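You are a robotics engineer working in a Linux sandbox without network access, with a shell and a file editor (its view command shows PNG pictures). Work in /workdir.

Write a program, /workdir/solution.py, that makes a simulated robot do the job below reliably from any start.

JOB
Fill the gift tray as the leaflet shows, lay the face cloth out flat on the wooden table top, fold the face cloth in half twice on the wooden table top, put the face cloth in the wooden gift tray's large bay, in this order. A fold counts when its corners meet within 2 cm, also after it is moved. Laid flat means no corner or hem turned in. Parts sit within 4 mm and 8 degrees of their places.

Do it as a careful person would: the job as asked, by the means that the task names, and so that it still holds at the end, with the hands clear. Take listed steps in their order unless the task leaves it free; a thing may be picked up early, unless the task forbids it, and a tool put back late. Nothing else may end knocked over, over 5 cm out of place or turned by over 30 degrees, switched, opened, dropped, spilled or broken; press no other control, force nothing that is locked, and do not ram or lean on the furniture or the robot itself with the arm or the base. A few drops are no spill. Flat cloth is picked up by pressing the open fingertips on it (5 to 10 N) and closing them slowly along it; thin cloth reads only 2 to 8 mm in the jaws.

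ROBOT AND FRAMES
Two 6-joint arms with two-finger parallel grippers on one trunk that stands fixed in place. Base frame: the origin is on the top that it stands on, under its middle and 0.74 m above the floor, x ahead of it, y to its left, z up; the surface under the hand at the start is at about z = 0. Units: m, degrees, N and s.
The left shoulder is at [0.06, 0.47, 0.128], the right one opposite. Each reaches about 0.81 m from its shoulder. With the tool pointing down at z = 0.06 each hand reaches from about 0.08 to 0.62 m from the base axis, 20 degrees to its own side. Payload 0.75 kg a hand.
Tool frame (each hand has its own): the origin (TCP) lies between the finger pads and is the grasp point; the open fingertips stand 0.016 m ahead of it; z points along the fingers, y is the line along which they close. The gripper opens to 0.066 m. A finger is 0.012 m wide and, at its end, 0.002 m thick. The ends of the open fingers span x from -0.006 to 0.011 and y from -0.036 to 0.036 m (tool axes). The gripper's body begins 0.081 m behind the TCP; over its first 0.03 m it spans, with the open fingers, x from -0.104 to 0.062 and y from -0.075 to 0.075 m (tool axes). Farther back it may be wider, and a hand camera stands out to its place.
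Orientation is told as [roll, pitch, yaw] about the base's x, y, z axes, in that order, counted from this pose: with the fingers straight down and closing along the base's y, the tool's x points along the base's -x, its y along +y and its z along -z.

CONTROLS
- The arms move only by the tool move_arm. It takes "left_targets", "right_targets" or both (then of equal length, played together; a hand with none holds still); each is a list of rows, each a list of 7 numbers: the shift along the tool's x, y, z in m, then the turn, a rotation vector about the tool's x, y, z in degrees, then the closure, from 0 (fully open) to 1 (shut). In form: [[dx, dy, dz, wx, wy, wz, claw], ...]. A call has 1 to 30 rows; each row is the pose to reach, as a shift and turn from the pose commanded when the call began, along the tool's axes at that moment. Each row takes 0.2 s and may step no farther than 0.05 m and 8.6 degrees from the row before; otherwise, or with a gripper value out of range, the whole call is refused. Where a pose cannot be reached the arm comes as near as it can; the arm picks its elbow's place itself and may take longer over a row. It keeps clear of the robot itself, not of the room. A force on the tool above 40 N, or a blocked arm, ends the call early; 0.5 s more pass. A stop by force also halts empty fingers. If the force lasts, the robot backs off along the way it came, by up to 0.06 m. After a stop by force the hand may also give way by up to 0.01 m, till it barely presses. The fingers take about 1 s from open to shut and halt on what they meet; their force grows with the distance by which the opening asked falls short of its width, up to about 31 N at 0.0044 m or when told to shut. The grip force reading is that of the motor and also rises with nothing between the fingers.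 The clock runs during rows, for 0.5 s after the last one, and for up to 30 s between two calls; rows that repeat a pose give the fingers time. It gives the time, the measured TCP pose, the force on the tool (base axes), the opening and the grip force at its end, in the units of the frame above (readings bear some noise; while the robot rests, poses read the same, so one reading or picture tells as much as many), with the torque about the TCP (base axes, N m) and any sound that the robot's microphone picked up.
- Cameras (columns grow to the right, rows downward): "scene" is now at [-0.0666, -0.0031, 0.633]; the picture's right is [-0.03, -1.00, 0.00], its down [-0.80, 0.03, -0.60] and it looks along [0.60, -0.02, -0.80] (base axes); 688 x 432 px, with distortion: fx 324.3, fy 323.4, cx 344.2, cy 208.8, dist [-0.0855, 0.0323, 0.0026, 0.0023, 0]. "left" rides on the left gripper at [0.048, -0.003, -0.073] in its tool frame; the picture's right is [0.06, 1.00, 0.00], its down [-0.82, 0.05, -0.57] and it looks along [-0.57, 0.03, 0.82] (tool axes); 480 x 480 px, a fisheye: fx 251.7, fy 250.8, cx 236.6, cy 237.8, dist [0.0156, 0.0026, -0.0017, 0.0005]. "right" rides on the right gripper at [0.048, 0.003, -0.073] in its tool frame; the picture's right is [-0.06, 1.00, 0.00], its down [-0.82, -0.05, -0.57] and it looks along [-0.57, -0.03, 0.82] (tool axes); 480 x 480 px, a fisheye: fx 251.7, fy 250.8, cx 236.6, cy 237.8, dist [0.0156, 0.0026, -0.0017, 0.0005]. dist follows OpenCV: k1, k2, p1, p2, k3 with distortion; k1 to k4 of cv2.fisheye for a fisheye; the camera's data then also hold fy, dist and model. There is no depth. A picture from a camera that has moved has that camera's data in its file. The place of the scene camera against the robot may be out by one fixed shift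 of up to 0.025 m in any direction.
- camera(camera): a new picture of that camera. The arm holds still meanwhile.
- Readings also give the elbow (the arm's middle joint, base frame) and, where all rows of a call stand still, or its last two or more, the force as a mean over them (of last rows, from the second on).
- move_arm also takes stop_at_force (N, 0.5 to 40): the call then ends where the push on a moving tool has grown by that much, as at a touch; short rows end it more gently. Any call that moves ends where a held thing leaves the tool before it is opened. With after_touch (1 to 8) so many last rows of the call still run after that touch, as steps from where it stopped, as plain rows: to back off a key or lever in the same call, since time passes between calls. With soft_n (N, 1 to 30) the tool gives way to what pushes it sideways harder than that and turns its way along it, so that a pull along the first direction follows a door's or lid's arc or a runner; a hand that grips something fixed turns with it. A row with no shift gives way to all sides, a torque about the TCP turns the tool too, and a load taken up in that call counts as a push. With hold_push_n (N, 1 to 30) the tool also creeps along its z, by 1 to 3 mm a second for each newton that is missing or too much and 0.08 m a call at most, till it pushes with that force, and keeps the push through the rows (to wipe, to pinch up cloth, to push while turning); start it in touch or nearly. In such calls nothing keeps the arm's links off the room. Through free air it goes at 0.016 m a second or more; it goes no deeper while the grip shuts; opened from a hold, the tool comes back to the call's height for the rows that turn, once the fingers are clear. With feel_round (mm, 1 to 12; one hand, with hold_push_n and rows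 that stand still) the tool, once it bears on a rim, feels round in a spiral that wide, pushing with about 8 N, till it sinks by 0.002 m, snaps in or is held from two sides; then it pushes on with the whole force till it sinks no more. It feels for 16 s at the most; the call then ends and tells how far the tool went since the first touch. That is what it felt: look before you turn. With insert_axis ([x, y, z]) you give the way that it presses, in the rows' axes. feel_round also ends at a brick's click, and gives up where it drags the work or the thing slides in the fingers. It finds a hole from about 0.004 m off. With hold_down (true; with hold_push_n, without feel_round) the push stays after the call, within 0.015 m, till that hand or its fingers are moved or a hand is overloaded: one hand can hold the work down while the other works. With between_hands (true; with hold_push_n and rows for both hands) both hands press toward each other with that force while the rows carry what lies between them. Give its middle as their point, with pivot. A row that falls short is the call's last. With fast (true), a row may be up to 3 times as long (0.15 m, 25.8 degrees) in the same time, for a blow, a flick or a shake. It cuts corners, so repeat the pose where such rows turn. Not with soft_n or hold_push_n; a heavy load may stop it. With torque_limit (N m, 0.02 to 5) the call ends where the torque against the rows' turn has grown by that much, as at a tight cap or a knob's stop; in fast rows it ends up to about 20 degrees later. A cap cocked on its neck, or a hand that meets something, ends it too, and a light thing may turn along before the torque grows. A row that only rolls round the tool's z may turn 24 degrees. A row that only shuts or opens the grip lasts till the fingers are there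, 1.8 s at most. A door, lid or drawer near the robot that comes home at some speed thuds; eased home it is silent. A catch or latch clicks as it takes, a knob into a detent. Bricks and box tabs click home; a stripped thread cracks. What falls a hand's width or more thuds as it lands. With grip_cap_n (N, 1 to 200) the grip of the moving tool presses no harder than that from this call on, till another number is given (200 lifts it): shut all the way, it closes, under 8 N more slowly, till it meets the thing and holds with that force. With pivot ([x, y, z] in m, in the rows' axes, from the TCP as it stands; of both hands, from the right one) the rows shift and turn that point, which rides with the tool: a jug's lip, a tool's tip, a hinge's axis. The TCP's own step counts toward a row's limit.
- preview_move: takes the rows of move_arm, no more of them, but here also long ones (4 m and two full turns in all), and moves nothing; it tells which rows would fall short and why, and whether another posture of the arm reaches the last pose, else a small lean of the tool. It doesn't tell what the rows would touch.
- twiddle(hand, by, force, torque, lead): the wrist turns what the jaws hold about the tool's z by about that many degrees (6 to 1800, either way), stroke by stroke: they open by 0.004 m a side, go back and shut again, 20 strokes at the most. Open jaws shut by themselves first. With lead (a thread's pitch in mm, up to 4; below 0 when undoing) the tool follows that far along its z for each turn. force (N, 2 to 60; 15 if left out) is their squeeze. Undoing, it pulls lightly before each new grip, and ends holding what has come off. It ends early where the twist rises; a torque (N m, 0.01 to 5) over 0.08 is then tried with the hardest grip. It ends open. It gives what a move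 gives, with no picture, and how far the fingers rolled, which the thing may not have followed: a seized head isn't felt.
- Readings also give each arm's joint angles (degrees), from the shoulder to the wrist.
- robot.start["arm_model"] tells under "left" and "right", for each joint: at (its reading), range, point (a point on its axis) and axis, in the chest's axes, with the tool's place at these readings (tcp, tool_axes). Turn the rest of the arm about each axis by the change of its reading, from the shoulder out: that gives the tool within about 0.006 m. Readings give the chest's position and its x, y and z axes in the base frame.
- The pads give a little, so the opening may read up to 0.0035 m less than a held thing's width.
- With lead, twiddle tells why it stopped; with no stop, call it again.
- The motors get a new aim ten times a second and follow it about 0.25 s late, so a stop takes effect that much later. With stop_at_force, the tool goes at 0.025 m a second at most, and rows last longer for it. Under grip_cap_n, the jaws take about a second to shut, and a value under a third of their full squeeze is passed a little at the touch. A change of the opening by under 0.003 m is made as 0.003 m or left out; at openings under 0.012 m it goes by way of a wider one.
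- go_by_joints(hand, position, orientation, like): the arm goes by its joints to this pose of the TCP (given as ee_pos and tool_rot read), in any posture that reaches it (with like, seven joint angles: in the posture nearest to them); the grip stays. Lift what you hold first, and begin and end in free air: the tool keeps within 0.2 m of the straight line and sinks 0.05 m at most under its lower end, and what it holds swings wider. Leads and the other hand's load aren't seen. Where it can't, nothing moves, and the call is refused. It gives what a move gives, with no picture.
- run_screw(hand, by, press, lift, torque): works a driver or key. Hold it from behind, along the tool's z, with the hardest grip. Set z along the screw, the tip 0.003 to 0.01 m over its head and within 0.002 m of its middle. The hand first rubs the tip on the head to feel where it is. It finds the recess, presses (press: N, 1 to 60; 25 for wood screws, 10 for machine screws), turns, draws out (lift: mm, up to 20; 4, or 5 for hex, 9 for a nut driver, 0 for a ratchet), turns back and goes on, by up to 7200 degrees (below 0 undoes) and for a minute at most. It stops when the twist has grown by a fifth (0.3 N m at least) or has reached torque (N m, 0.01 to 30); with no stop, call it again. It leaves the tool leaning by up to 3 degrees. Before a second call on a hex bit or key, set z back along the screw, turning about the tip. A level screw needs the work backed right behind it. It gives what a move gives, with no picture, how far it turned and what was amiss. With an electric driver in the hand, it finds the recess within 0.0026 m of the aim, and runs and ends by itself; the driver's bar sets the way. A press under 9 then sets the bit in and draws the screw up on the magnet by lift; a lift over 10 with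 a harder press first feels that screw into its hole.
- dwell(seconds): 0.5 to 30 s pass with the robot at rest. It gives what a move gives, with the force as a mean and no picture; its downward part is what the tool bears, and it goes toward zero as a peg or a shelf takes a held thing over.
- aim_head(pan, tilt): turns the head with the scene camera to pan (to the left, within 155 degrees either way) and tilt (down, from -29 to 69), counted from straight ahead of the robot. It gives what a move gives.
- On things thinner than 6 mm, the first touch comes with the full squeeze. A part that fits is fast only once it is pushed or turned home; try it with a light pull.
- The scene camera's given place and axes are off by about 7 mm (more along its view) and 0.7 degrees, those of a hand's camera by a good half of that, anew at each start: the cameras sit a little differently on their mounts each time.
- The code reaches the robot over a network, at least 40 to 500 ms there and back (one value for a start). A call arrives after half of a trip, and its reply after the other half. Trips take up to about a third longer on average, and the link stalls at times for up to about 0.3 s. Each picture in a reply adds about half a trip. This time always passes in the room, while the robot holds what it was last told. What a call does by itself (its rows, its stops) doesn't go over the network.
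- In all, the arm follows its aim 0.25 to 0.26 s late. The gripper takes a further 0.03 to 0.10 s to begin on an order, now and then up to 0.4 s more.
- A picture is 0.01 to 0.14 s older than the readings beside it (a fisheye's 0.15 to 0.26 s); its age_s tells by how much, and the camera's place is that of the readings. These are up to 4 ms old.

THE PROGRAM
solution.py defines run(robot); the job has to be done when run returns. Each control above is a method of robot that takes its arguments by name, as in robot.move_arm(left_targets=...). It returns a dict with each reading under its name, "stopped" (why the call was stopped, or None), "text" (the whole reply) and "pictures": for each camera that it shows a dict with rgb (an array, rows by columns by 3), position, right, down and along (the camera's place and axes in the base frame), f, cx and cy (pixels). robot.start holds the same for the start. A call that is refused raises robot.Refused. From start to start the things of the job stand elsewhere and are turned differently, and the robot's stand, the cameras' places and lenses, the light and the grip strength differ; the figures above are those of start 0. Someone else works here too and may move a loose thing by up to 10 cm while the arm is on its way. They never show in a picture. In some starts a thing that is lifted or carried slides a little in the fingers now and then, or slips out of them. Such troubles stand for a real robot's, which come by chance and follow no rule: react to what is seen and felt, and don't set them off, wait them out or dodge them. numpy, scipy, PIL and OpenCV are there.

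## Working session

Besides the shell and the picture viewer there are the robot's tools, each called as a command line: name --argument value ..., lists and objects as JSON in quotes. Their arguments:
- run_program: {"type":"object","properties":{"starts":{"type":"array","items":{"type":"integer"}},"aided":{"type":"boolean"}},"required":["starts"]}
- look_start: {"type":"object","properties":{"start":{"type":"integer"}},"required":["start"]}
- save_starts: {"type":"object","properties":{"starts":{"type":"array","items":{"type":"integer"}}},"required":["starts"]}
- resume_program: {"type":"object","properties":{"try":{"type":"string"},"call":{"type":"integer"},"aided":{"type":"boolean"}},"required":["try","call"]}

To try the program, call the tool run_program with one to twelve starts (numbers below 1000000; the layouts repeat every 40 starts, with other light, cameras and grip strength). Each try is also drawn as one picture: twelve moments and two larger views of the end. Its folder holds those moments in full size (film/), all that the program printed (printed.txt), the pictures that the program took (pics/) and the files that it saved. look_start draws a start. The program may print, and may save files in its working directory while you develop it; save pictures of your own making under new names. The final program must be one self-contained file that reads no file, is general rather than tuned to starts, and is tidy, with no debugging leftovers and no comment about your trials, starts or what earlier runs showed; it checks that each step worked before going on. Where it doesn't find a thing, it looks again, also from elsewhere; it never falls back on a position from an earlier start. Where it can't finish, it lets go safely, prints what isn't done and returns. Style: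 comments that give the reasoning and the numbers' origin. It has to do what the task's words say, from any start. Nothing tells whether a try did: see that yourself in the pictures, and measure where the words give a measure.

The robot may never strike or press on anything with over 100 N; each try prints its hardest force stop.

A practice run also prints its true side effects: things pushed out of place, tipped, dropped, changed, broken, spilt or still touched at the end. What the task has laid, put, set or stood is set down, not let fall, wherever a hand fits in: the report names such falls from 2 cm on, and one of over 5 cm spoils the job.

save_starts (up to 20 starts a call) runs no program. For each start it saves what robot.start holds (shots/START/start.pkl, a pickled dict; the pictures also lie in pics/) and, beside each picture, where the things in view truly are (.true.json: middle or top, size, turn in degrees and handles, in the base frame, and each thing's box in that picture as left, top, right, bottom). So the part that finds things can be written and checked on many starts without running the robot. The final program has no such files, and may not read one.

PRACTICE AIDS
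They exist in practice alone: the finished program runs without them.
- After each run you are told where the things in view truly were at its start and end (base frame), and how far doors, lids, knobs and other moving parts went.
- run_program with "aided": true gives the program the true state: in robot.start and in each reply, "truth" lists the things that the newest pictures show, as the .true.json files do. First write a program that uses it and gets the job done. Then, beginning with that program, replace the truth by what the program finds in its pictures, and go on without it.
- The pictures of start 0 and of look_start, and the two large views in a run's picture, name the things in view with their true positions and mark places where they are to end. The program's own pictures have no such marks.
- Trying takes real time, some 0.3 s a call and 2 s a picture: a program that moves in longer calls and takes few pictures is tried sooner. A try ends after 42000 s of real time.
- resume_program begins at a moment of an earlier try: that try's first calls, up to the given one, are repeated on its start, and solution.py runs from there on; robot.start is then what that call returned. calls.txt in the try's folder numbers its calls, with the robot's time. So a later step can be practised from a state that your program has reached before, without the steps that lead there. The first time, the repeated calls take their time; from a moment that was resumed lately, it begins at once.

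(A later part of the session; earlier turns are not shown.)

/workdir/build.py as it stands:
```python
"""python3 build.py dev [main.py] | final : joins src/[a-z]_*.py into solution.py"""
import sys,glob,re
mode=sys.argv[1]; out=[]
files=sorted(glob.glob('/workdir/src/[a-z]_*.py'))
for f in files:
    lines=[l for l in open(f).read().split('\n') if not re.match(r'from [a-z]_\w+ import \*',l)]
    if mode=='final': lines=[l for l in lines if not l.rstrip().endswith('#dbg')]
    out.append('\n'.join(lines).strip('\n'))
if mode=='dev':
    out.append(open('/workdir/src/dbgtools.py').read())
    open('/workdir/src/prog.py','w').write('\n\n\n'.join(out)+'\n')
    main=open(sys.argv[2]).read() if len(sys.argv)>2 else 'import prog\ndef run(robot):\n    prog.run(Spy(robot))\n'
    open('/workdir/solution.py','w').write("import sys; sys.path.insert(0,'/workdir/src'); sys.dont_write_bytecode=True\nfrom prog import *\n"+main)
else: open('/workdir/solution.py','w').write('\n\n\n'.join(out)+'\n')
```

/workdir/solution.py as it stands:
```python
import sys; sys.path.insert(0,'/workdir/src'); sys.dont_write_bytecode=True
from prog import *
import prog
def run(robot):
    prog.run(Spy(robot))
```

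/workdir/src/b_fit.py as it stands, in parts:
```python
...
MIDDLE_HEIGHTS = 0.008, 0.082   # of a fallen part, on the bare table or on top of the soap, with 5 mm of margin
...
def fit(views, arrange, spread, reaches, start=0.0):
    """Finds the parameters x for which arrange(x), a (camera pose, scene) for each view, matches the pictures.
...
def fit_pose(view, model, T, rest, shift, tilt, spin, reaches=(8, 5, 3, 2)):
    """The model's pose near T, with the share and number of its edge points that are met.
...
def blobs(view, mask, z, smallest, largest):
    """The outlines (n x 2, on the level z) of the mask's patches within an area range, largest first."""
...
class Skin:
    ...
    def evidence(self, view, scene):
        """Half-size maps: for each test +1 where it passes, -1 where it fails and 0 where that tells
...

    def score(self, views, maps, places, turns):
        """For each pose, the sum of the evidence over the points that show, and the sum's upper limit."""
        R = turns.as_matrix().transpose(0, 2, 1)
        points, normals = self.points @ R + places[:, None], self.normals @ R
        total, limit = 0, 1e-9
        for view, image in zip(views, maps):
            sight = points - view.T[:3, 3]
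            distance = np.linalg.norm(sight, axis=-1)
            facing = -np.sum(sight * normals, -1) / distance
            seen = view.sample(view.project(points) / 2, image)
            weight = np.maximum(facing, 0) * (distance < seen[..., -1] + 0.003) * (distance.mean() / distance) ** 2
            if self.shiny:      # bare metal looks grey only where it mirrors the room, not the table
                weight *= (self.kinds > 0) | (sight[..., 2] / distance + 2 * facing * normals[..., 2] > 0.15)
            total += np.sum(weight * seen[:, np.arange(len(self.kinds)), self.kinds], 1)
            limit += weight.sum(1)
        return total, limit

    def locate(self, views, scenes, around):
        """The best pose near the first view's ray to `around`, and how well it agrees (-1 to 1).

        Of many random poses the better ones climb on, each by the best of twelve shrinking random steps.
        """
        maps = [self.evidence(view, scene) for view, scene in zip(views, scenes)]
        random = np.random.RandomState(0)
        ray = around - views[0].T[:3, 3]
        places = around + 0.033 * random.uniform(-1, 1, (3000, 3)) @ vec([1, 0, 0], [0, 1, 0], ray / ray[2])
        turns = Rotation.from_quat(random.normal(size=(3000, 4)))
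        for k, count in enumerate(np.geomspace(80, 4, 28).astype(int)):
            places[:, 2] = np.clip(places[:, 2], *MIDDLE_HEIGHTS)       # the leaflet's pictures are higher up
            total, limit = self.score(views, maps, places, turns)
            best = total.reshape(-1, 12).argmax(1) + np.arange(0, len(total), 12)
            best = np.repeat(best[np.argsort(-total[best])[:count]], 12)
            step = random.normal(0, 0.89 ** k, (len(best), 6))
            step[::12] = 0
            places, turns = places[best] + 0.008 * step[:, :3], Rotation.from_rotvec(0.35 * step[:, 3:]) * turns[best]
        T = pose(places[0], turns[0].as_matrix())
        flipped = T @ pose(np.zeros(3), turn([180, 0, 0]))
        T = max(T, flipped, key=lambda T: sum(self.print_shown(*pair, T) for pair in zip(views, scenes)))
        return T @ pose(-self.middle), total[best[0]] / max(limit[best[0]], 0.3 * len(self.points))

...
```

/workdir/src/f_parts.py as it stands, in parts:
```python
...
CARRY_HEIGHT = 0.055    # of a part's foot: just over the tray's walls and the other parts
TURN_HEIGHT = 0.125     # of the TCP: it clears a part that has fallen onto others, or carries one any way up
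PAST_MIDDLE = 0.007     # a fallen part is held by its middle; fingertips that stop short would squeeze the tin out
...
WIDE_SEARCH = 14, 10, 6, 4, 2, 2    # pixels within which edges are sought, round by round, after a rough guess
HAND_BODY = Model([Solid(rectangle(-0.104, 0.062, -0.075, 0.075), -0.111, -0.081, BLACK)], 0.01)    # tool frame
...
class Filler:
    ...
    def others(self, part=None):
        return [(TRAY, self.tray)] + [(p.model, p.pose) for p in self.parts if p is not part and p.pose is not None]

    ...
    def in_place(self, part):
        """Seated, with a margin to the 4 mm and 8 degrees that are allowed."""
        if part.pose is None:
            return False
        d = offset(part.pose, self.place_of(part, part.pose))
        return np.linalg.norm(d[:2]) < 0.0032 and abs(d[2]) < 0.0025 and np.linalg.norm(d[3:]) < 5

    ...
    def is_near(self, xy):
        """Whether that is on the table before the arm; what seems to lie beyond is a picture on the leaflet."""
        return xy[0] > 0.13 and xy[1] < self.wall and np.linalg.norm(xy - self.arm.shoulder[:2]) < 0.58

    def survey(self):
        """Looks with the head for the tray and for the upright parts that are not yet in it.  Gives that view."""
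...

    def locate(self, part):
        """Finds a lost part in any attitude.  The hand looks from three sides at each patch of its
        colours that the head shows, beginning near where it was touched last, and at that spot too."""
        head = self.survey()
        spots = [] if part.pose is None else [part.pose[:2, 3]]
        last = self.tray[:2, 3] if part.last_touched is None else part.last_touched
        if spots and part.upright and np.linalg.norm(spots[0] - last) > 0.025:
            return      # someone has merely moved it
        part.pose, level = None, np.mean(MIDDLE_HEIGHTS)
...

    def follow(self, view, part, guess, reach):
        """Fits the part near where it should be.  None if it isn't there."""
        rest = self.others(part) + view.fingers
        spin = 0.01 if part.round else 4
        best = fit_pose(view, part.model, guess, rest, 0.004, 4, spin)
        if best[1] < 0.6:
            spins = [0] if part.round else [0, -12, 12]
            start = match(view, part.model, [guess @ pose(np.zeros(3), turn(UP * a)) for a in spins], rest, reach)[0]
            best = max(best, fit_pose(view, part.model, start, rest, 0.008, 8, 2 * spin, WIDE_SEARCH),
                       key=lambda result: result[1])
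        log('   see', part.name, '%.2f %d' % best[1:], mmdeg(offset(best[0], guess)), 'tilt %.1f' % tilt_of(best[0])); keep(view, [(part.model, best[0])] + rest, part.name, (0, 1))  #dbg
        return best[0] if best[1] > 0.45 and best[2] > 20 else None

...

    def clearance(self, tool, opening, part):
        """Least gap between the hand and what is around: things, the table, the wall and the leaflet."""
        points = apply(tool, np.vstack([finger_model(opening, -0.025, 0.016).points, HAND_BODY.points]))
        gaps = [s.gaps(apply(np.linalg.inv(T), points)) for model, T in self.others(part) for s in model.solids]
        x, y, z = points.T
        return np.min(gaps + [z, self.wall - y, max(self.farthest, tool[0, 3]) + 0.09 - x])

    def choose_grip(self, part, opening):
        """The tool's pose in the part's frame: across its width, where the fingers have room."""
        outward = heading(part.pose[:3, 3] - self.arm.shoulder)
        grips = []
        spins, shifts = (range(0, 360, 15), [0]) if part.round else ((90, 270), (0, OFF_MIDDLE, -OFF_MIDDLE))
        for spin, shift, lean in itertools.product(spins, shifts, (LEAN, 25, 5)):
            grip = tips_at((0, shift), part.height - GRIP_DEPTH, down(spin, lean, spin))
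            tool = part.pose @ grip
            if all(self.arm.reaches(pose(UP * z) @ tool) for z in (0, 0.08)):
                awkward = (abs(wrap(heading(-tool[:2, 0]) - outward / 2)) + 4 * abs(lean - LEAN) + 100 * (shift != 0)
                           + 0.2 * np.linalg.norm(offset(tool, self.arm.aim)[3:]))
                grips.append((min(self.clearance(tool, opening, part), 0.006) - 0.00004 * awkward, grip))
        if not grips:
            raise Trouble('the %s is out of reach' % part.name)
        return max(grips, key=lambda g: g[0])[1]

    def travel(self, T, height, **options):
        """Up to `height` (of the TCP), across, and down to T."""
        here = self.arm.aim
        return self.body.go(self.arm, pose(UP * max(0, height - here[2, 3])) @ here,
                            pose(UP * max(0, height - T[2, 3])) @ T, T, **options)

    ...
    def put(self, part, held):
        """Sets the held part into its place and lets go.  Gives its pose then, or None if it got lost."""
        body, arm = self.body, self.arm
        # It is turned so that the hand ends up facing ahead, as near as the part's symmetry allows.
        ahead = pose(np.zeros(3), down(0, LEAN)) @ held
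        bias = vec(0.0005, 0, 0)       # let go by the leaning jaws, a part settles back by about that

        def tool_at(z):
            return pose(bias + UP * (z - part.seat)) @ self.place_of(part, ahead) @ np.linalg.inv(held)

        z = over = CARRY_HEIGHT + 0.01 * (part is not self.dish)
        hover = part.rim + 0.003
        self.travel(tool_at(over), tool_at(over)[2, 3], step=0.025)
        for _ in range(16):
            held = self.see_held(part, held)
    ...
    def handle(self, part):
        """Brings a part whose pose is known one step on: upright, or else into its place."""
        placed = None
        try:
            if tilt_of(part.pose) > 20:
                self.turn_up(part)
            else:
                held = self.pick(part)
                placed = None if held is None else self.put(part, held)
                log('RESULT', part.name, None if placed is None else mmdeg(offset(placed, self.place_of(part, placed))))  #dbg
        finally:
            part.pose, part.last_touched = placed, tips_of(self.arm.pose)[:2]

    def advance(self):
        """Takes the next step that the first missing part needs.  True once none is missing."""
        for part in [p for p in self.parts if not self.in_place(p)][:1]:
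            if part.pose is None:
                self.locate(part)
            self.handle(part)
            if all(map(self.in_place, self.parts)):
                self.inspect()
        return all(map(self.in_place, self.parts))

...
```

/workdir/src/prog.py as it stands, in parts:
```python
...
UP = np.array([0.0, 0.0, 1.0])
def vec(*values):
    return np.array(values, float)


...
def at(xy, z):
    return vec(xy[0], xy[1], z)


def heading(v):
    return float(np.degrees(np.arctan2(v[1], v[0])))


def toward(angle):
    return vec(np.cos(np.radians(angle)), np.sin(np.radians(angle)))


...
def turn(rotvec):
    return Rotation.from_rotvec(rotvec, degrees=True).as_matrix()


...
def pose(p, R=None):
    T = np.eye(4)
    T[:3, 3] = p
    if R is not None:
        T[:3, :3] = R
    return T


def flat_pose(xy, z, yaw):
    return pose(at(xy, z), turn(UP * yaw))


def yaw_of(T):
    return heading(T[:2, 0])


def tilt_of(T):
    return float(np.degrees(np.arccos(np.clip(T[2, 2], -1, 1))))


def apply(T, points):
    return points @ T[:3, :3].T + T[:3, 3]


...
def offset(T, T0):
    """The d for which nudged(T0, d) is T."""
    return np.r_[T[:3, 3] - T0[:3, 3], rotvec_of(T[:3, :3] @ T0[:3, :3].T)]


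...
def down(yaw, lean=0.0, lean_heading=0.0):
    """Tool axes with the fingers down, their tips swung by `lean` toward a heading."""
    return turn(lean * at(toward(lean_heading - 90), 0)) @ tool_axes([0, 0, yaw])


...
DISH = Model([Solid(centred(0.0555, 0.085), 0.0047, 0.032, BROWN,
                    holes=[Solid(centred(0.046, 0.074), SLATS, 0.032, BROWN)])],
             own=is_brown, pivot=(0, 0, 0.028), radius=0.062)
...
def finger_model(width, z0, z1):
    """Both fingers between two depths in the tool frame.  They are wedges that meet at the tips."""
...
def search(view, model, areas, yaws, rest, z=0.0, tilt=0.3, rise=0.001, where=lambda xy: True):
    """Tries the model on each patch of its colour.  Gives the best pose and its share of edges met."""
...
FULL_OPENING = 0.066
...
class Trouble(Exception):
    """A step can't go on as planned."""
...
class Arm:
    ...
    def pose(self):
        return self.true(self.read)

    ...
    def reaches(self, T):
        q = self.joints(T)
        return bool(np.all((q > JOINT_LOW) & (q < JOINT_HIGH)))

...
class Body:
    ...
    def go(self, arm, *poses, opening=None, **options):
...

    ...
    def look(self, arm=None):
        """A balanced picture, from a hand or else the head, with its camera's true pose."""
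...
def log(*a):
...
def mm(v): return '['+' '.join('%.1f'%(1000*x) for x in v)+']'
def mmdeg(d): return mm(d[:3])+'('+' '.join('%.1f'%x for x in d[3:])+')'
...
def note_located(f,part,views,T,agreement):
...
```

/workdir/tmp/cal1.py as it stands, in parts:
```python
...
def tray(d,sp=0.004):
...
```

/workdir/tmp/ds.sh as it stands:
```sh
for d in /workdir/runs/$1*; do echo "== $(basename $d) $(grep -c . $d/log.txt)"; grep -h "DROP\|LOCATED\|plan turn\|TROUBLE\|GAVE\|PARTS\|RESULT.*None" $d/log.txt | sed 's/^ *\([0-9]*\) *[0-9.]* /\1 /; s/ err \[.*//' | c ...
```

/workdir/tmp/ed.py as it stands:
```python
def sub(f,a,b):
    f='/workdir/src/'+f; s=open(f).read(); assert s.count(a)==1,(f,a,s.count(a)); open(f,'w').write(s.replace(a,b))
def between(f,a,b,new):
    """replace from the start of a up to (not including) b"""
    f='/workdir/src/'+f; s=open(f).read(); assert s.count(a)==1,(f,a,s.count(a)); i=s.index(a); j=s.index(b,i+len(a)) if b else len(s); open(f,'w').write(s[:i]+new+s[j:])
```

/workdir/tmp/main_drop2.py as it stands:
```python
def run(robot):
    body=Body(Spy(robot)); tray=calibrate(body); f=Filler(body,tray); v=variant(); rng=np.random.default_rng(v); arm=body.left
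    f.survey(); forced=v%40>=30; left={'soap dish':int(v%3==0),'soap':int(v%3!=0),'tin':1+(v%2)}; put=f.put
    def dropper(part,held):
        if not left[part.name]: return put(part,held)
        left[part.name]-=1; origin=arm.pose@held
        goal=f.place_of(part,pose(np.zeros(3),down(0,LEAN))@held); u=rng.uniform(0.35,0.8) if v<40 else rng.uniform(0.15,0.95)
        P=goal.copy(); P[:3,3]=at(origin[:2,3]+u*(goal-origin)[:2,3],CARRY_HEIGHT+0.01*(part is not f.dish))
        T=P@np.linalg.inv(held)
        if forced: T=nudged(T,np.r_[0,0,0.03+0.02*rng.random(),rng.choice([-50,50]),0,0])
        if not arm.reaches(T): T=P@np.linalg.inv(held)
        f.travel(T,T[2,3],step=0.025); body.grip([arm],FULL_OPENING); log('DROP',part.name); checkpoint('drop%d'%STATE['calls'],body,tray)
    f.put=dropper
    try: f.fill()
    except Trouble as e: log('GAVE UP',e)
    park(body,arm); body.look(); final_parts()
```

View /workdir/tmp/m.png

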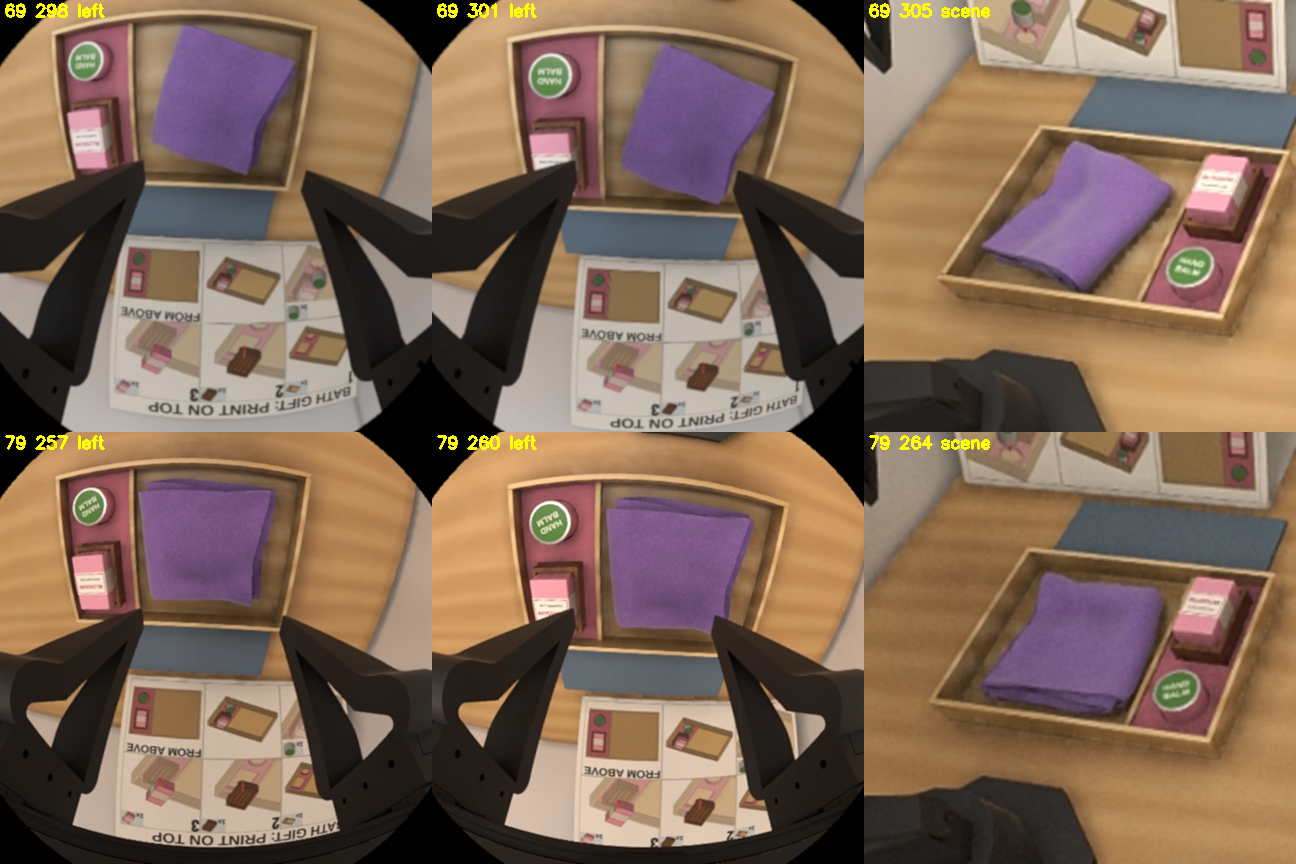

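```bash
cd /workdir/tmp; python3 - <<'E'
from ed import *
between('f_parts.py',"    def locate(self, part):","    def follow(self",'''    def look_round(self, xy):
        """The hand's views of a spot from three sides."""
        views = []
        for yaw in heading(xy - self.arm.shoulder[:2]) + vec(-110, 0, 110):
            # The hand's body stands out by up to 0.13 m: that keeps it off the trunk and the wall.
            station = np.clip(xy - 0.06 * toward(yaw), (0.19, -1), (self.farthest, self.wall - 0.14))
            if self.arm.reaches(pose(at(station, TURN_HEIGHT), down(yaw))):
                self.travel(pose(at(station, TURN_HEIGHT), down(yaw)), TURN_HEIGHT, opening=FULL_OPENING)
                views.append(self.body.look(self.arm))
        return views

    def locate(self, part):
        """Finds a lost part in any attitude.  The hand looks round each patch of its colours that a picture
        has shown, beginning near where it was touched last; without one, round that spot and the tray."""
        head = self.survey()
        spots = [] if part.pose is None else [part.pose[:2, 3]]
        last = self.tray[:2, 3] if part.last_touched is None else part.last_touched
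        if spots and part.upright and np.linalg.norm(spots[0] - last) > 0.025:
            return      # someone has merely moved it
        part.pose, views, tried = None, [head], []
        for anywhere in [last] + [self.tray[:2, 3] + (0.1, y) for y in (0, -0.18, 0.18)]:
            spots += [xy for view in views for xy in part.skin.patches(view, self.others() + view.fingers)]
            spots = [xy for xy in spots if self.is_near(xy) and all(np.linalg.norm(xy - old) > 0.025 for old in tried)]
            log('locate', part.name, mm(last), [mm(xy) for xy in spots])  #dbg
            tried.append(min(spots, key=lambda xy: np.linalg.norm(xy - last), default=anywhere))
            views = [head] + self.look_round(tried[-1])
            scenes = [self.others() + view.fingers for view in views]
            T, agreement = part.skin.locate(views, scenes, tried[-1])
            note_located(self, part, views, T, agreement)  #dbg
            # It must rest on something, if only on the 8 mm board.
            if agreement > 0.35 and len(views) > 2 and self.room(apply(T, part.model.points), part) < 0.016:
                # The dish shows its slats from below too.  But then it can't be picked, as few of its edges fit.
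                if part is self.dish and part.upright and all(
                        fit_pose(view, DISH, T, scene, 0.006, 10, 6, WIDE_SEARCH)[1] < 0.63
                        for view, scene in zip(views[1:], scenes[1:])):
                    T = T @ pose(UP * part.height, turn([180, 0, 0]))
                part.pose, part.upright = T, tilt_of(T) < UPRIGHT
                return
        raise Trouble('the %s was not found' % part.name)

''')
between('f_parts.py',"    def clearance(self","    def choose_grip",'''    def room(self, points, part):
        """Least gap between the points and the table or any known thing but the part."""
        gaps = [s.gaps(apply(np.linalg.inv(T), points)) for model, T in self.others(part) for s in model.solids]
        return np.min(gaps + [points[:, 2]])

    def clearance(self, tool, opening, part):
        """The hand's room, also toward the wall and the leaflet."""
        points = apply(tool, np.vstack([finger_model(opening, -0.025, 0.016).points, HAND_BODY.points]))
        x, y, _ = points.max(0)
        return min(self.room(points, part), self.wall - y, max(self.farthest, tool[0, 3]) + 0.09 - x)

''')
sub('f_parts.py',"if tilt_of(part.pose) > 20:","if tilt_of(part.pose) > UPRIGHT:")
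sub('f_parts.py',"TURN_HEIGHT = 0.125 ","UPRIGHT = 20        # a part that leans no more, as on the board's edge, is picked as it stands\nTURN_HEIGHT = 0.125 ")
sub('b_fit.py',"""    def score(self, views""","""    def patches(self, view, scene):
        \"\"\"Where over the table the view shows patches of the block's colours and of about its size.\"\"\"
        own = cv2.resize(self.evidence(view, scene)[..., :-1].max(-1), view.rgb.shape[1::-1]) > 0.2
        return [patch.mean(0) for patch in blobs(view, own.astype(np.uint8), np.mean(MIDDLE_HEIGHTS), 0.0002, 0.014)]

    def score(self, views""")
sub('b_fit.py',"""    def locate(self, views, scenes, around):
        \"\"\"The best pose near the first view's ray to `around`, and""","""    def locate(self, views, scenes, xy):
        \"\"\"The best pose near the first view's ray to a patch at xy, and""")
sub('b_fit.py',"""        random = np.random.RandomState(0)
""","""        random, around = np.random.RandomState(0), at(xy, np.mean(MIDDLE_HEIGHTS))
""")
E
cd ..; python3 build.py dev; grep -n "" runs/091_start73/log.txt | sed -n 30,135p | grep -v " aim " | cut -c1-150
```

```text
31: 41  73.6    see soap dish 0.77 189 [-6.9 -5.6 10.2](0.1 0.1 0.3) tilt 0.2
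37: 48  82.1    see soap dish 0.75 193 [-0.1 0.3 -0.3](0.2 -0.1 0.0) tilt 0.3
40: 53  92.3    see soap dish 0.57 146 [0.4 -0.0 -0.2](0.1 -0.5 0.1) tilt 0.6
41: 53  92.3    tray 0.73 132 [-0.4 0.0 0.4](-0.2 -0.3 0.1)
42: 53  92.3 put soap dish [-0.6 0.8 45.7](0.8 0.0 0.1) [0.5 0.0 0.0]
44: 56  96.4    see soap dish 0.47 107 [-0.3 -0.1 0.2](-0.0 0.3 -0.0) tilt 0.3
45: 56  96.4    tray 0.75 117 [-0.3 -0.0 0.5](0.3 0.2 -0.1)
46: 56  96.4 put soap dish [0.9 -0.0 13.2](-0.1 -0.2 0.2) [0.5 0.0 0.0]
48: 59 101.5    see soap dish 0.58 147 [1.9 -0.1 0.3](-0.1 -4.4 -0.1) tilt 4.5
49: 59 101.5    tray 0.72 139 [-0.1 0.2 -0.7](-0.4 0.1 0.0)
50: 59 101.5 put soap dish [3.6 0.4 2.7](0.7 -4.5 0.0) [0.5 0.0 0.0]
58: 68 112.5    see soap dish 0.52 132 [0.1 -0.1 0.1](-0.2 -0.3 0.0) tilt 0.6
59: 68 112.5    tray 0.61 120 [0.2 -0.2 -1.1](-0.6 -0.1 -0.0)
60: 68 112.5 put soap dish [-0.7 -0.1 12.9](0.4 -0.2 0.2) [-0.5 -0.3 0.0]
64: 73 123.4    see soap dish 0.55 141 [1.2 0.3 0.4](0.6 -3.4 0.0) tilt 4.4
65: 73 123.4    tray 0.75 141 [0.8 -2.1 1.1](0.7 0.1 -0.1)
66: 73 123.4 put soap dish [3.3 -1.0 3.4](-0.6 -4.3 -0.0) [-0.5 -0.3 0.0]
71: 79 130.8    see soap dish 0.54 140 [0.5 0.1 0.0](0.2 -0.8 0.0) tilt 0.8
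72: 79 130.8    tray 0.63 123 [0.1 -0.1 0.3](0.1 0.0 0.0)
73: 79 130.8 put soap dish [-0.9 -0.3 12.9](-0.1 -0.8 -0.1) [-1.5 -0.0 0.0]
77: 84 141.1    see soap dish 0.51 132 [-0.2 -0.1 -0.1](-0.1 0.5 -0.0) tilt 0.4
78: 84 141.1    tray 0.75 149 [-0.7 0.1 -0.1](0.1 -0.0 -0.0)
79: 84 141.1 put soap dish [0.5 -0.2 5.3](-0.1 0.4 0.0) [-1.5 -0.0 0.0]
82: 87 145.6   STOP stopped in row 1 (left hand): the held thing left the tool; the commanded pose is now the measured one
84: 87 145.6 RESULT soap dish None
88: 91 151.5    seek tray 0.66 [0.5 -0.2 -0.4](0.1 0.0 0.0)
89: 91 151.5 wall 0.690
90: 91 151.5 find soap dish 0.68 [354.2 233.6 -1.0]
91: 91 151.5 find soap 1.00 [476.8 334.5 7.1]
92: 91 151.5 find tin 0.72 [476.6 241.1 -2.4]
93: 91 151.5 locate soap dish [355.5 237.6] ['[354.2 233.6]', '[343.4 232.6]']
97:100 175.6     print 0.347 facing 0.78 clear 1.00
98:100 175.6     print 0.278 facing 0.96 clear 1.00
99:100 175.6     print 0.195 facing 0.58 clear 1.00
100:100 175.6 LOCATED soap dish 0.75 4 [351.8 238.5 29.0] tilt 21 /0 err [-1.0 0.3 7.0]
101:100 175.6 plan turn soap dish cost 1.86+0.17 tilt 21 tool tilt 19 w 0.0555 end lean -9 [ 0.26 -0.02]
111:112 210.2    seek tray 0.34 [2.6 2.3 0.1](0.0 0.0 -1.7)
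112:112 210.2 NOTE tray moved [1.9 -26.1 -0.0](-0.0 0.0 -1.8)
113:112 210.2 wall 0.690
114:112 210.2 find soap dish 0.59 [364.8 198.0 14.7]
115:112 210.2 find soap 1.00 [477.0 334.6 6.9]
116:112 210.2 find tin 0.70 [475.7 243.4 1.2]
117:112 210.2 locate soap dish [344.7 239.1] ['[364.8 198.0]', '[343.3 202.7]']
121:121 235.0     print 0.334 facing 0.69 clear 1.00
122:121 235.0     print 0.200 facing 0.86 clear 1.00
123:121 235.0     print 0.266 facing 0.86 clear 1.00
124:121 235.0 LOCATED soap dish 0.77 4 [350.8 207.6 35.1] tilt 11 /12 err [0.1 0.5 8.1]
126:124 247.6    see soap dish 0.40 92 [-6.7 -11.8 11.5](-27.8 1.9 -6.2) tilt 25.9
127:124 247.6 find soap dish 0.70 [350.8 204.8 12.1]
129:127 252.6    see soap dish 0.66 122 [-0.0 0.4 0.1](0.1 -0.1 0.1) tilt 11.5
```

```bash
cd /workdir; grep -n "" runs/091_start73/log.txt | sed -n '45,50p;73,84p;100,111p' | cut -c1-150; cat > tmp/puts.py <<'E'
import sys,glob,re
# number of lowerings per put
for run in sys.argv[1:]:
  for d in sorted(glob.glob('/workdir/runs/%s*/log.txt'%run)):
    o=[];n=0
    for l in open(d):
        m=re.search(r' put (.*?) \[(\S+) (\S+) (\S+)\]\((.*?)\)',l)
        if m and float(m[4])<6.5: n+=1; last=l.split(m[1])[1].split(')')[0]+')'
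        if 'RESULT' in l and n: o.append('%s:%d%s'%(l.split('RESULT ')[1].split(' [')[0].strip()[-9:],n,last if n>1 or 'None' in l else '')); n=0
    print(d.split('/')[-2],' '.join(o))
E
python3 tmp/puts.py 087 091
```

```text
45: 56  96.4    tray 0.75 117 [-0.3 -0.0 0.5](0.3 0.2 -0.1)
46: 56  96.4 put soap dish [0.9 -0.0 13.2](-0.1 -0.2 0.2) [0.5 0.0 0.0]
47: 57 100.0    l 7 aim [355.1 240.8 45.6] err [2.7 -0.6 4.1](0.1 -0.5 -0.1) w 0.0554 touch
48: 59 101.5    see soap dish 0.58 147 [1.9 -0.1 0.3](-0.1 -4.4 -0.1) tilt 4.5
49: 59 101.5    tray 0.72 139 [-0.1 0.2 -0.7](-0.4 0.1 0.0)
50: 59 101.5 put soap dish [3.6 0.4 2.7](0.7 -4.5 0.0) [0.5 0.0 0.0]
73: 79 130.8 put soap dish [-0.9 -0.3 12.9](-0.1 -0.8 -0.1) [-1.5 -0.0 0.0]
74: 80 133.9    l 6 aim [355.9 238.8 47.5] err [0.8 0.9 7.7](0.0 -0.3 0.2) w 0.0554 touch
75: 81 136.9    l 10 aim [356.0 238.7 41.0] err [0.1 -0.1 7.1](0.0 0.2 0.1) w 0.0554 
76: 82 139.6    l 8 aim [356.0 238.7 41.0] err [1.5 -0.4 6.1](0.0 -0.1 -0.0) w 0.0554 
77: 84 141.1    see soap dish 0.51 132 [-0.2 -0.1 -0.1](-0.1 0.5 -0.0) tilt 0.4
78: 84 141.1    tray 0.75 149 [-0.7 0.1 -0.1](0.1 -0.0 -0.0)
79: 84 141.1 put soap dish [0.5 -0.2 5.3](-0.1 0.4 0.0) [-1.5 -0.0 0.0]
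80: 85 143.4    l 2 aim [355.4 238.8 55.0] err [0.3 1.1 5.7](0.2 0.1 0.1) w 0.0554 
81: 86 144.7    l rejoin aim [355.4 238.8 55.0] err [2.0 -1.2 2.0](-0.3 -0.4 0.1) w 0.0557 
82: 87 145.6   STOP stopped in row 1 (left hand): the held thing left the tool; the commanded pose is now the measured one
83: 87 145.6    l 1 aim [356.5 237.8 55.5] err [1.2 -1.0 0.5](-0.2 -0.3 0.3) w 0.0365 slip
84: 87 145.6 RESULT soap dish None
100:100 175.6 LOCATED soap dish 0.75 4 [351.8 238.5 29.0] tilt 21 /0 err [-1.0 0.3 7.0]
101:100 175.6 plan turn soap dish cost 1.86+0.17 tilt 21 tool tilt 19 w 0.0555 end lean -9 [ 0.26 -0.02]
102:101 187.8    l 19 aim [354.9 241.4 94.2] err [2.8 -0.1 3.2](-0.1 -0.5 -0.1) w 0.0661 
103:102 189.0    l 1 aim [354.9 241.4 94.2] err [0.8 0.0 -1.1](-0.0 -0.0 0.5) w 0.0661 
104:103 191.7    l 9 aim [354.9 241.4 50.5] err [-0.5 -0.4 -1.6](-0.1 0.1 0.2) w 0.0661 
105:106 200.6    l 4 aim [353.6 241.7 96.7] err [-3.5 2.1 -2.4](0.3 0.4 0.0) w 0.0658 
106:107 203.2    l 8 aim [346.8 238.6 125.0] err [2.6 -1.6 1.5](-0.3 -0.8 0.0) w 0.0658 
107:108 204.4    l 1 aim [346.8 238.6 125.0] err [1.4 -1.1 0.7](-0.5 -0.2 -0.1) w 0.0658 
108:109 205.6    l 1 aim [346.8 238.6 125.0] err [0.9 0.4 0.7](-0.0 -0.1 -0.2) w 0.0658 
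109:110 208.8    l 11 aim [310.0 600.0 240.0] err [-3.9 0.1 1.2](-0.1 0.3 0.4) w 0.0658 
110:111 210.2    l rejoin aim [310.0 600.0 240.0] err [0.8 -1.1 -1.6](-0.3 0.4 -0.3) w 0.0658 
111:112 210.2    seek tray 0.34 [2.6 2.3 0.1](0.0 0.0 -1.7)
087_start41 soap dish:1 soap:1 tin:1
087_start42 soap dish:1 soap:1 tin:1 tin:1
087_start43 soap dish:1 soap:1 tin:1
087_start44 soap dish:1 soap:1 tin:1
087_start45 soap dish:1 soap:1 tin:1
087_start46 soap dish:1 soap:1 tin:1
087_start47 soap dish:2 [-0.6 -0.4 0.3](-0.1 0.3 -0.1) soap:1 tin:2 [-0.7 -0.4 5.0](0.1 -1.4 -0.0)
087_start48 soap dish:2 [-1.8 0.8 0.3](0.3 0.2 0.1) soap:1 tin:1
087_start49 soap dish:1 soap:1 tin:1
087_start50 soap dish:1 soap:1 tin:1
087_start51 soap dish:3 [-0.8 0.8 -0.1](0.1 0.3 0.0) soap:1 tin:1
087_start52 soap dish:2 [-0.2 -0.7 0.4](-0.2 0.3 0.2) soap:1 tin:1
091_start53 soap dish:1 soap:1 tin:1
091_start56 soap dish:1 soap:1 tin:1
091_start59 soap dish:1 soap:1
091_start60 soap dish:2 [0.2 0.7 0.3](-0.0 0.2 -0.0) soap:1 tin:1
091_start62 soap dish:2 [-1.6 0.5 0.5](0.0 0.4 0.2) soap:1 tin:1
091_start65 soap dish:2 [-0.8 0.6 0.2](0.1 0.1 0.2) soap:1 tin:2 [-1.3 0.8 0.3](0.2 0.3 -0.0)
091_start68 soap dish:2 [-1.3 1.1 0.7](0.2 0.5 -0.1) soap:1 tin:1
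091_start69 soap dish:2 [-0.9 0.9 0.1](0.6 0.4 -0.1) soap:1 tin:1
091_start73 dish None:3 [0.5 -0.2 5.3](-0.1 0.4 0.0) soap dish:2 [0.8 0.5 0.5](-0.1 -0.2 -0.3) soap:1 tin:1
091_start74 soap dish:2 [0.6 0.1 -0.0](0.2 0.1 0.2) soap:1 tin:1
091_start75 soap dish:1 soap:1 tin:1
091_start79 soap dish:1 soap:1 tin:2 [-0.4 1.0 0.3](0.7 -0.1 0.0)
```

```bash
cd /workdir; cat > tmp/puts2.py <<'E'
import sys,glob,re
for run in sys.argv[1:]:
  for d in sorted(glob.glob('/workdir/runs/%s*/log.txt'%run)):
    L=open(d).read().split('\n'); prev=None; seen=set()
    for i,l in enumerate(L):
        m=re.search(r' put (.*?) \[(\S+) (\S+) (\S+)\]\((.*?)\)',l)
        if m:
            if float(m[4])<9 and m[1] not in seen and m[1]!='soap' and prev:
                seen.add(m[1]); mv=[x.split('err ')[1].split('(')[0]+('T' if 'touch' in x else '') for x in L[prev[1]+1:i] if ' aim ' in x]
                print(d.split('/')[-2][-2:],m[1][-4:],'hover',prev[0],'moves',' '.join(mv),'->',m[2],m[3],m[4],'(%s)'%m[5])
            prev=('%s %s'%(m[2],m[3]),i)
E
python3 tmp/puts2.py 087 091 | sort -k2,2 -s
```

```text
41 dish hover -0.5 1.0 moves [0.3 0.4 1.7]T -> -0.2 0.3 0.3 (0.1 0.2 0.5)
42 dish hover -0.0 0.0 moves [0.7 -0.6 13.9]T [1.2 0.8 -0.5] -> -0.8 0.9 0.6 (-0.2 0.3 0.1)
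43 dish hover -0.2 0.3 moves [0.5 1.0 9.0]T [0.1 0.4 4.2] [0.0 0.1 4.2] -> -0.3 -0.3 3.1 (-0.2 -0.3 0.1)
44 dish hover -0.3 -1.1 moves [0.0 -0.2 1.8]T -> -1.0 0.6 0.3 (0.3 0.2 0.0)
45 dish hover 0.0 0.3 moves [0.5 0.2 1.7]T -> -1.0 0.9 0.3 (0.1 0.1 0.1)
46 dish hover -0.2 -0.2 moves [0.7 -0.4 1.8]T -> 0.3 -0.5 0.1 (0.0 0.2 0.2)
47 dish hover -0.3 -0.2 moves [-0.5 -0.3 5.2]T [-0.5 -0.9 5.8] [0.2 -0.5 5.4] -> 1.3 -0.9 5.0 (0.0 -3.1 0.1)
48 dish hover 1.2 0.1 moves [2.0 -1.9 3.3]T -> 1.9 0.1 2.8 (0.4 -4.4 -0.0)
49 dish hover -0.9 0.1 moves [0.3 -0.5 2.0]T -> -0.1 -0.4 0.4 (0.0 0.0 0.3)
50 dish hover 0.4 -1.2 moves [1.0 -0.7 1.9]T -> -1.1 0.5 0.3 (-0.1 0.1 0.1)
51 dish hover -0.2 0.5 moves [0.5 1.3 5.3]T [1.1 0.3 6.1] [1.3 0.8 5.5] -> 2.9 -0.0 5.1 (-0.1 -4.1 -0.0)
52 dish hover -0.3 0.0 moves [1.5 0.3 4.3]T -> 3.2 0.3 3.2 (-0.1 -4.3 0.5)
53 dish hover -0.4 -0.2 moves [0.2 0.5 2.1]T -> -1.0 0.2 0.6 (-0.0 0.2 0.2)
56 dish hover -0.6 0.1 moves [-0.8 0.4 2.3]T -> -0.2 0.1 0.4 (0.1 0.2 0.2)
59 dish hover -0.4 0.5 moves [0.3 0.8 2.1]T -> -0.5 0.8 0.1 (0.2 0.1 0.0)
60 dish hover 0.6 -1.3 moves [0.3 -0.2 5.9]T [-0.5 -0.6 4.1] [1.3 -0.3 4.1] -> 3.7 -0.7 3.1 (-0.2 -4.5 0.5)
62 dish hover 0.5 0.2 moves [-0.6 1.0 5.1]T [-0.2 -0.6 5.8] [0.3 0.0 4.7] -> 2.5 -0.3 4.0 (-0.4 -3.4 0.1)
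65 dish hover -0.4 -0.0 moves [-1.8 1.1 5.2]T [-1.1 -0.6 4.7] [-0.1 -0.2 4.7] -> 1.5 -0.6 4.1 (0.2 -3.2 0.0)
68 dish hover -0.5 0.8 moves [-1.6 1.0 5.9]T [0.1 1.1 4.3] [-0.9 -0.2 4.0] -> 1.6 -0.4 3.5 (0.3 -3.9 0.5)
69 dish hover -0.2 0.7 moves [0.1 -0.8 13.1]T [0.8 0.5 4.7] [1.2 0.5 3.3] -> 1.8 0.4 2.5 (0.2 -4.3 -0.7)
73 dish hover 0.9 -0.0 moves [2.7 -0.6 4.1]T -> 3.6 0.4 2.7 (0.7 -4.5 0.0)
74 dish hover 0.4 0.7 moves [1.0 -0.5 7.3]T [1.1 0.3 3.5] -> 0.0 0.3 2.4 (-0.1 -1.6 -0.5)
75 dish hover 0.9 0.4 moves [-0.7 -0.4 1.3]T -> -1.0 -0.1 -0.2 (-0.1 0.0 0.0)
79 dish hover -0.7 0.0 moves [-0.1 0.9 2.0]T -> -0.6 1.0 0.2 (0.2 0.4 -0.2)
41 tin hover 0.7 0.4 moves [0.1 1.5 5.9]T [-0.5 0.8 3.8] [0.6 0.2 5.2] -> 1.1 -1.1 4.7 (0.1 0.3 -0.0)
42 tin hover -0.2 -0.4 moves [0.8 -0.9 10.8]T [0.8 -1.9 3.5] -> 3.2 0.7 4.3 (-3.5 -8.1 -0.3)
43 tin hover -1.2 0.7 moves [0.0 -0.2 9.3]T [2.8 0.2 3.6] [1.9 0.2 3.7] -> 4.0 0.3 3.6 (-1.1 -7.0 -0.1)
44 tin hover 1.0 0.1 moves [0.1 1.0 0.5]T -> 0.6 1.0 -0.2 (-0.3 -0.7 -0.0)
45 tin hover -0.2 0.7 moves [-0.2 0.1 2.7]T -> 2.2 0.7 -1.2 (0.5 -1.4 -0.0)
46 tin hover 0.2 -1.1 moves [0.2 -0.1 2.5]T -> 0.9 0.6 -0.3 (-0.4 -0.3 -0.0)
47 tin hover -1.1 0.3 moves [-0.9 1.2 9.0]T [0.5 -0.6 4.1] [0.2 -0.6 5.6] -> 0.3 0.5 5.5 (0.3 -9.1 -0.2)
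48 tin hover -0.4 0.6 moves [1.7 -0.2 1.5]T -> 3.1 -0.2 -1.2 (0.6 -1.3 0.0)
49 tin hover 1.0 0.4 moves [-0.7 -0.0 7.8]T [-0.4 -0.4 4.9] [-0.3 -0.4 6.0] -> 1.9 -0.3 3.8 (0.4 -5.3 -0.1)
50 tin hover -0.8 0.5 moves [-0.8 1.5 1.6]T -> 0.4 1.0 -0.3 (-0.1 -0.1 -0.0)
51 tin hover 0.7 0.5 moves [-0.2 0.7 1.2]T -> 0.1 0.4 -0.1 (-0.2 -0.6 -0.0)
52 tin hover 0.0 0.5 moves [0.7 0.1 8.0]T [0.1 -1.1 4.1] [0.6 -1.4 4.2] -> -0.4 -0.9 4.8 (0.1 -5.0 -0.1)
53 tin hover -0.1 -1.0 moves [-0.2 -0.8 8.9]T [1.0 -1.9 4.0] [1.1 -2.6 4.3] -> 0.3 -1.1 4.1 (-0.0 -8.4 -0.2)
56 tin hover 1.9 -0.3 moves [0.0 -0.4 1.1]T -> 0.5 0.1 -0.5 (-0.4 -0.5 -0.0)
60 tin hover 0.3 -0.6 moves [-2.0 0.0 8.3]T [-0.6 0.7 5.3] [-0.4 0.4 5.8] -> 4.8 0.5 4.5 (-0.2 -7.3 0.0)
62 tin hover 0.3 0.2 moves [1.3 0.1 6.4]T [1.1 -0.4 1.6] -> 1.9 -0.8 0.9 (-0.0 2.2 -0.0)
65 tin hover -0.8 0.1 moves [-0.2 -0.4 10.3]T [-0.7 -0.8 4.1] [0.3 -1.2 4.5] -> 5.3 0.2 5.7 (-1.0 -8.4 -0.3)
68 tin hover 0.5 0.1 moves [-1.0 -0.0 7.1]T [-0.6 -0.7 5.3] [-0.4 -0.6 5.9] -> 0.4 -0.4 5.2 (0.1 0.4 0.0)
69 tin hover 1.4 0.9 moves [1.3 0.2 8.1]T [1.1 -0.5 2.7] -> 4.3 -1.0 4.5 (0.3 -10.2 -0.0)
73 tin hover 1.3 -0.6 moves [0.6 -0.3 0.9] -> 1.2 -0.3 -1.1 (0.0 -0.0 -0.0)
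74 tin hover -0.4 0.1 moves [-0.5 -0.5 9.4]T [0.8 -0.4 4.2] [0.8 -0.7 5.1] -> 2.8 -0.4 4.8 (-0.1 -5.2 -0.0)
75 tin hover 1.5 0.9 moves [0.5 -0.4 1.2]T -> 1.3 -0.5 -1.0 (-0.0 -0.2 0.0)
79 tin hover -0.6 0.5 moves [0.9 0.8 8.5]T [1.8 -0.6 3.0] -> -0.9 0.6 4.3 (0.7 -9.5 0.1)
```

```bash
cd /workdir/tmp; python3 - <<'E'
from ed import *
sub('f_parts.py',"""        bias = vec(0.0005, 0, 0)       # let go by the leaning jaws, a part settles back by about that
""","""        # Going down, the leaning hand strays ahead, onto a pocket's far rim; the soap settles back once let go.
        bias = vec(0.0005 if part is self.soap else -0.001, 0, 0)
""")
between('f_parts.py',"                # The dish shows its slats from below too.","        raise Trouble('the %s was not found'","""                part.pose = self.refined(part, T, views[1:]) if tilt_of(T) < 2 * UPRIGHT else T
                part.upright = tilt_of(part.pose) < UPRIGHT
                return
""")
sub('f_parts.py',"""    def follow(self""",'''    def refined(self, part, T, views):
        """A nearly upright part's pose by its edges, if they fit near the rough pose T."""
        level = flat_pose(T[:2, 3], T[2, 3], yaw_of(T))
        fitted, share, _ = max((fit_pose(view, part.model, start, self.others() + view.fingers, 0.006, 10, 6, WIDE_SEARCH)
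                                for view in views for start in (T, level)), key=lambda fit: fit[1] * (fit[2] > 40))
        log('REFINED', part.name, '%.2f' % share, mmdeg(offset(fitted, T)), 'tilt %.0f' % tilt_of(fitted))  #dbg
        if share > 0.65:
            return fitted
        # The dish shows its slats from below too.  If it fits badly and has defied picking, it lies on its top.
        return T @ pose(UP * part.height, turn([180, 0, 0])) if part is self.dish and part.upright else T

    def follow(self''')
sub('f_parts.py',"""            self.handle(part)
""","""            if not self.in_place(part):     # it may have fallen right into its place
                self.handle(part)
""")
E
cd ..; cat tmp/main_parts.py; sed -i 's/DROP\\|LOCATED/DROP\\|REFINED\\|LOCATED/' tmp/ds.sh; python3 build.py dev tmp/main_drop2.py
```

```text
def run(robot):
    body=Body(Spy(robot)); tray=calibrate(body); checkpoint('cal',body,tray)
    t=truth('wooden gift tray'); log('TRUE tray',t['centre'],t['yaw'])
    f=Filler(body,tray); f.fill(); park(body,body.left); checkpoint('filled',body,f); body.look()
```

```bash
cd /workdir; sed -i 's/rng.uniform(0.15,0.95)/rng.uniform(0.15,0.95) if v<80 else rng.choice([0.0,0.1,0.3,0.5,0.9,1.0])/; s/forced=v%40>=30;/forced=v%40>=30 or v>=80 and v%4==1;/' tmp/main_drop2.py; python3 build.py dev tmp/main_drop2.py; grep -n "forced=\|rng.choice(\[0" solution.py | cut -c1-200
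```

```text
5:    f.survey(); forced=v%40>=30 or v>=80 and v%4==1; left={'soap dish':int(v%3==0),'soap':int(v%3!=0),'tin':1+(v%2)}; put=f.put
9:        goal=f.place_of(part,pose(np.zeros(3),down(0,LEAN))@held); u=rng.uniform(0.35,0.8) if v<40 else rng.uniform(0.15,0.95) if v<80 else rng.choice([0.0,0.1,0.3,0.5,0.9,1.0])
```

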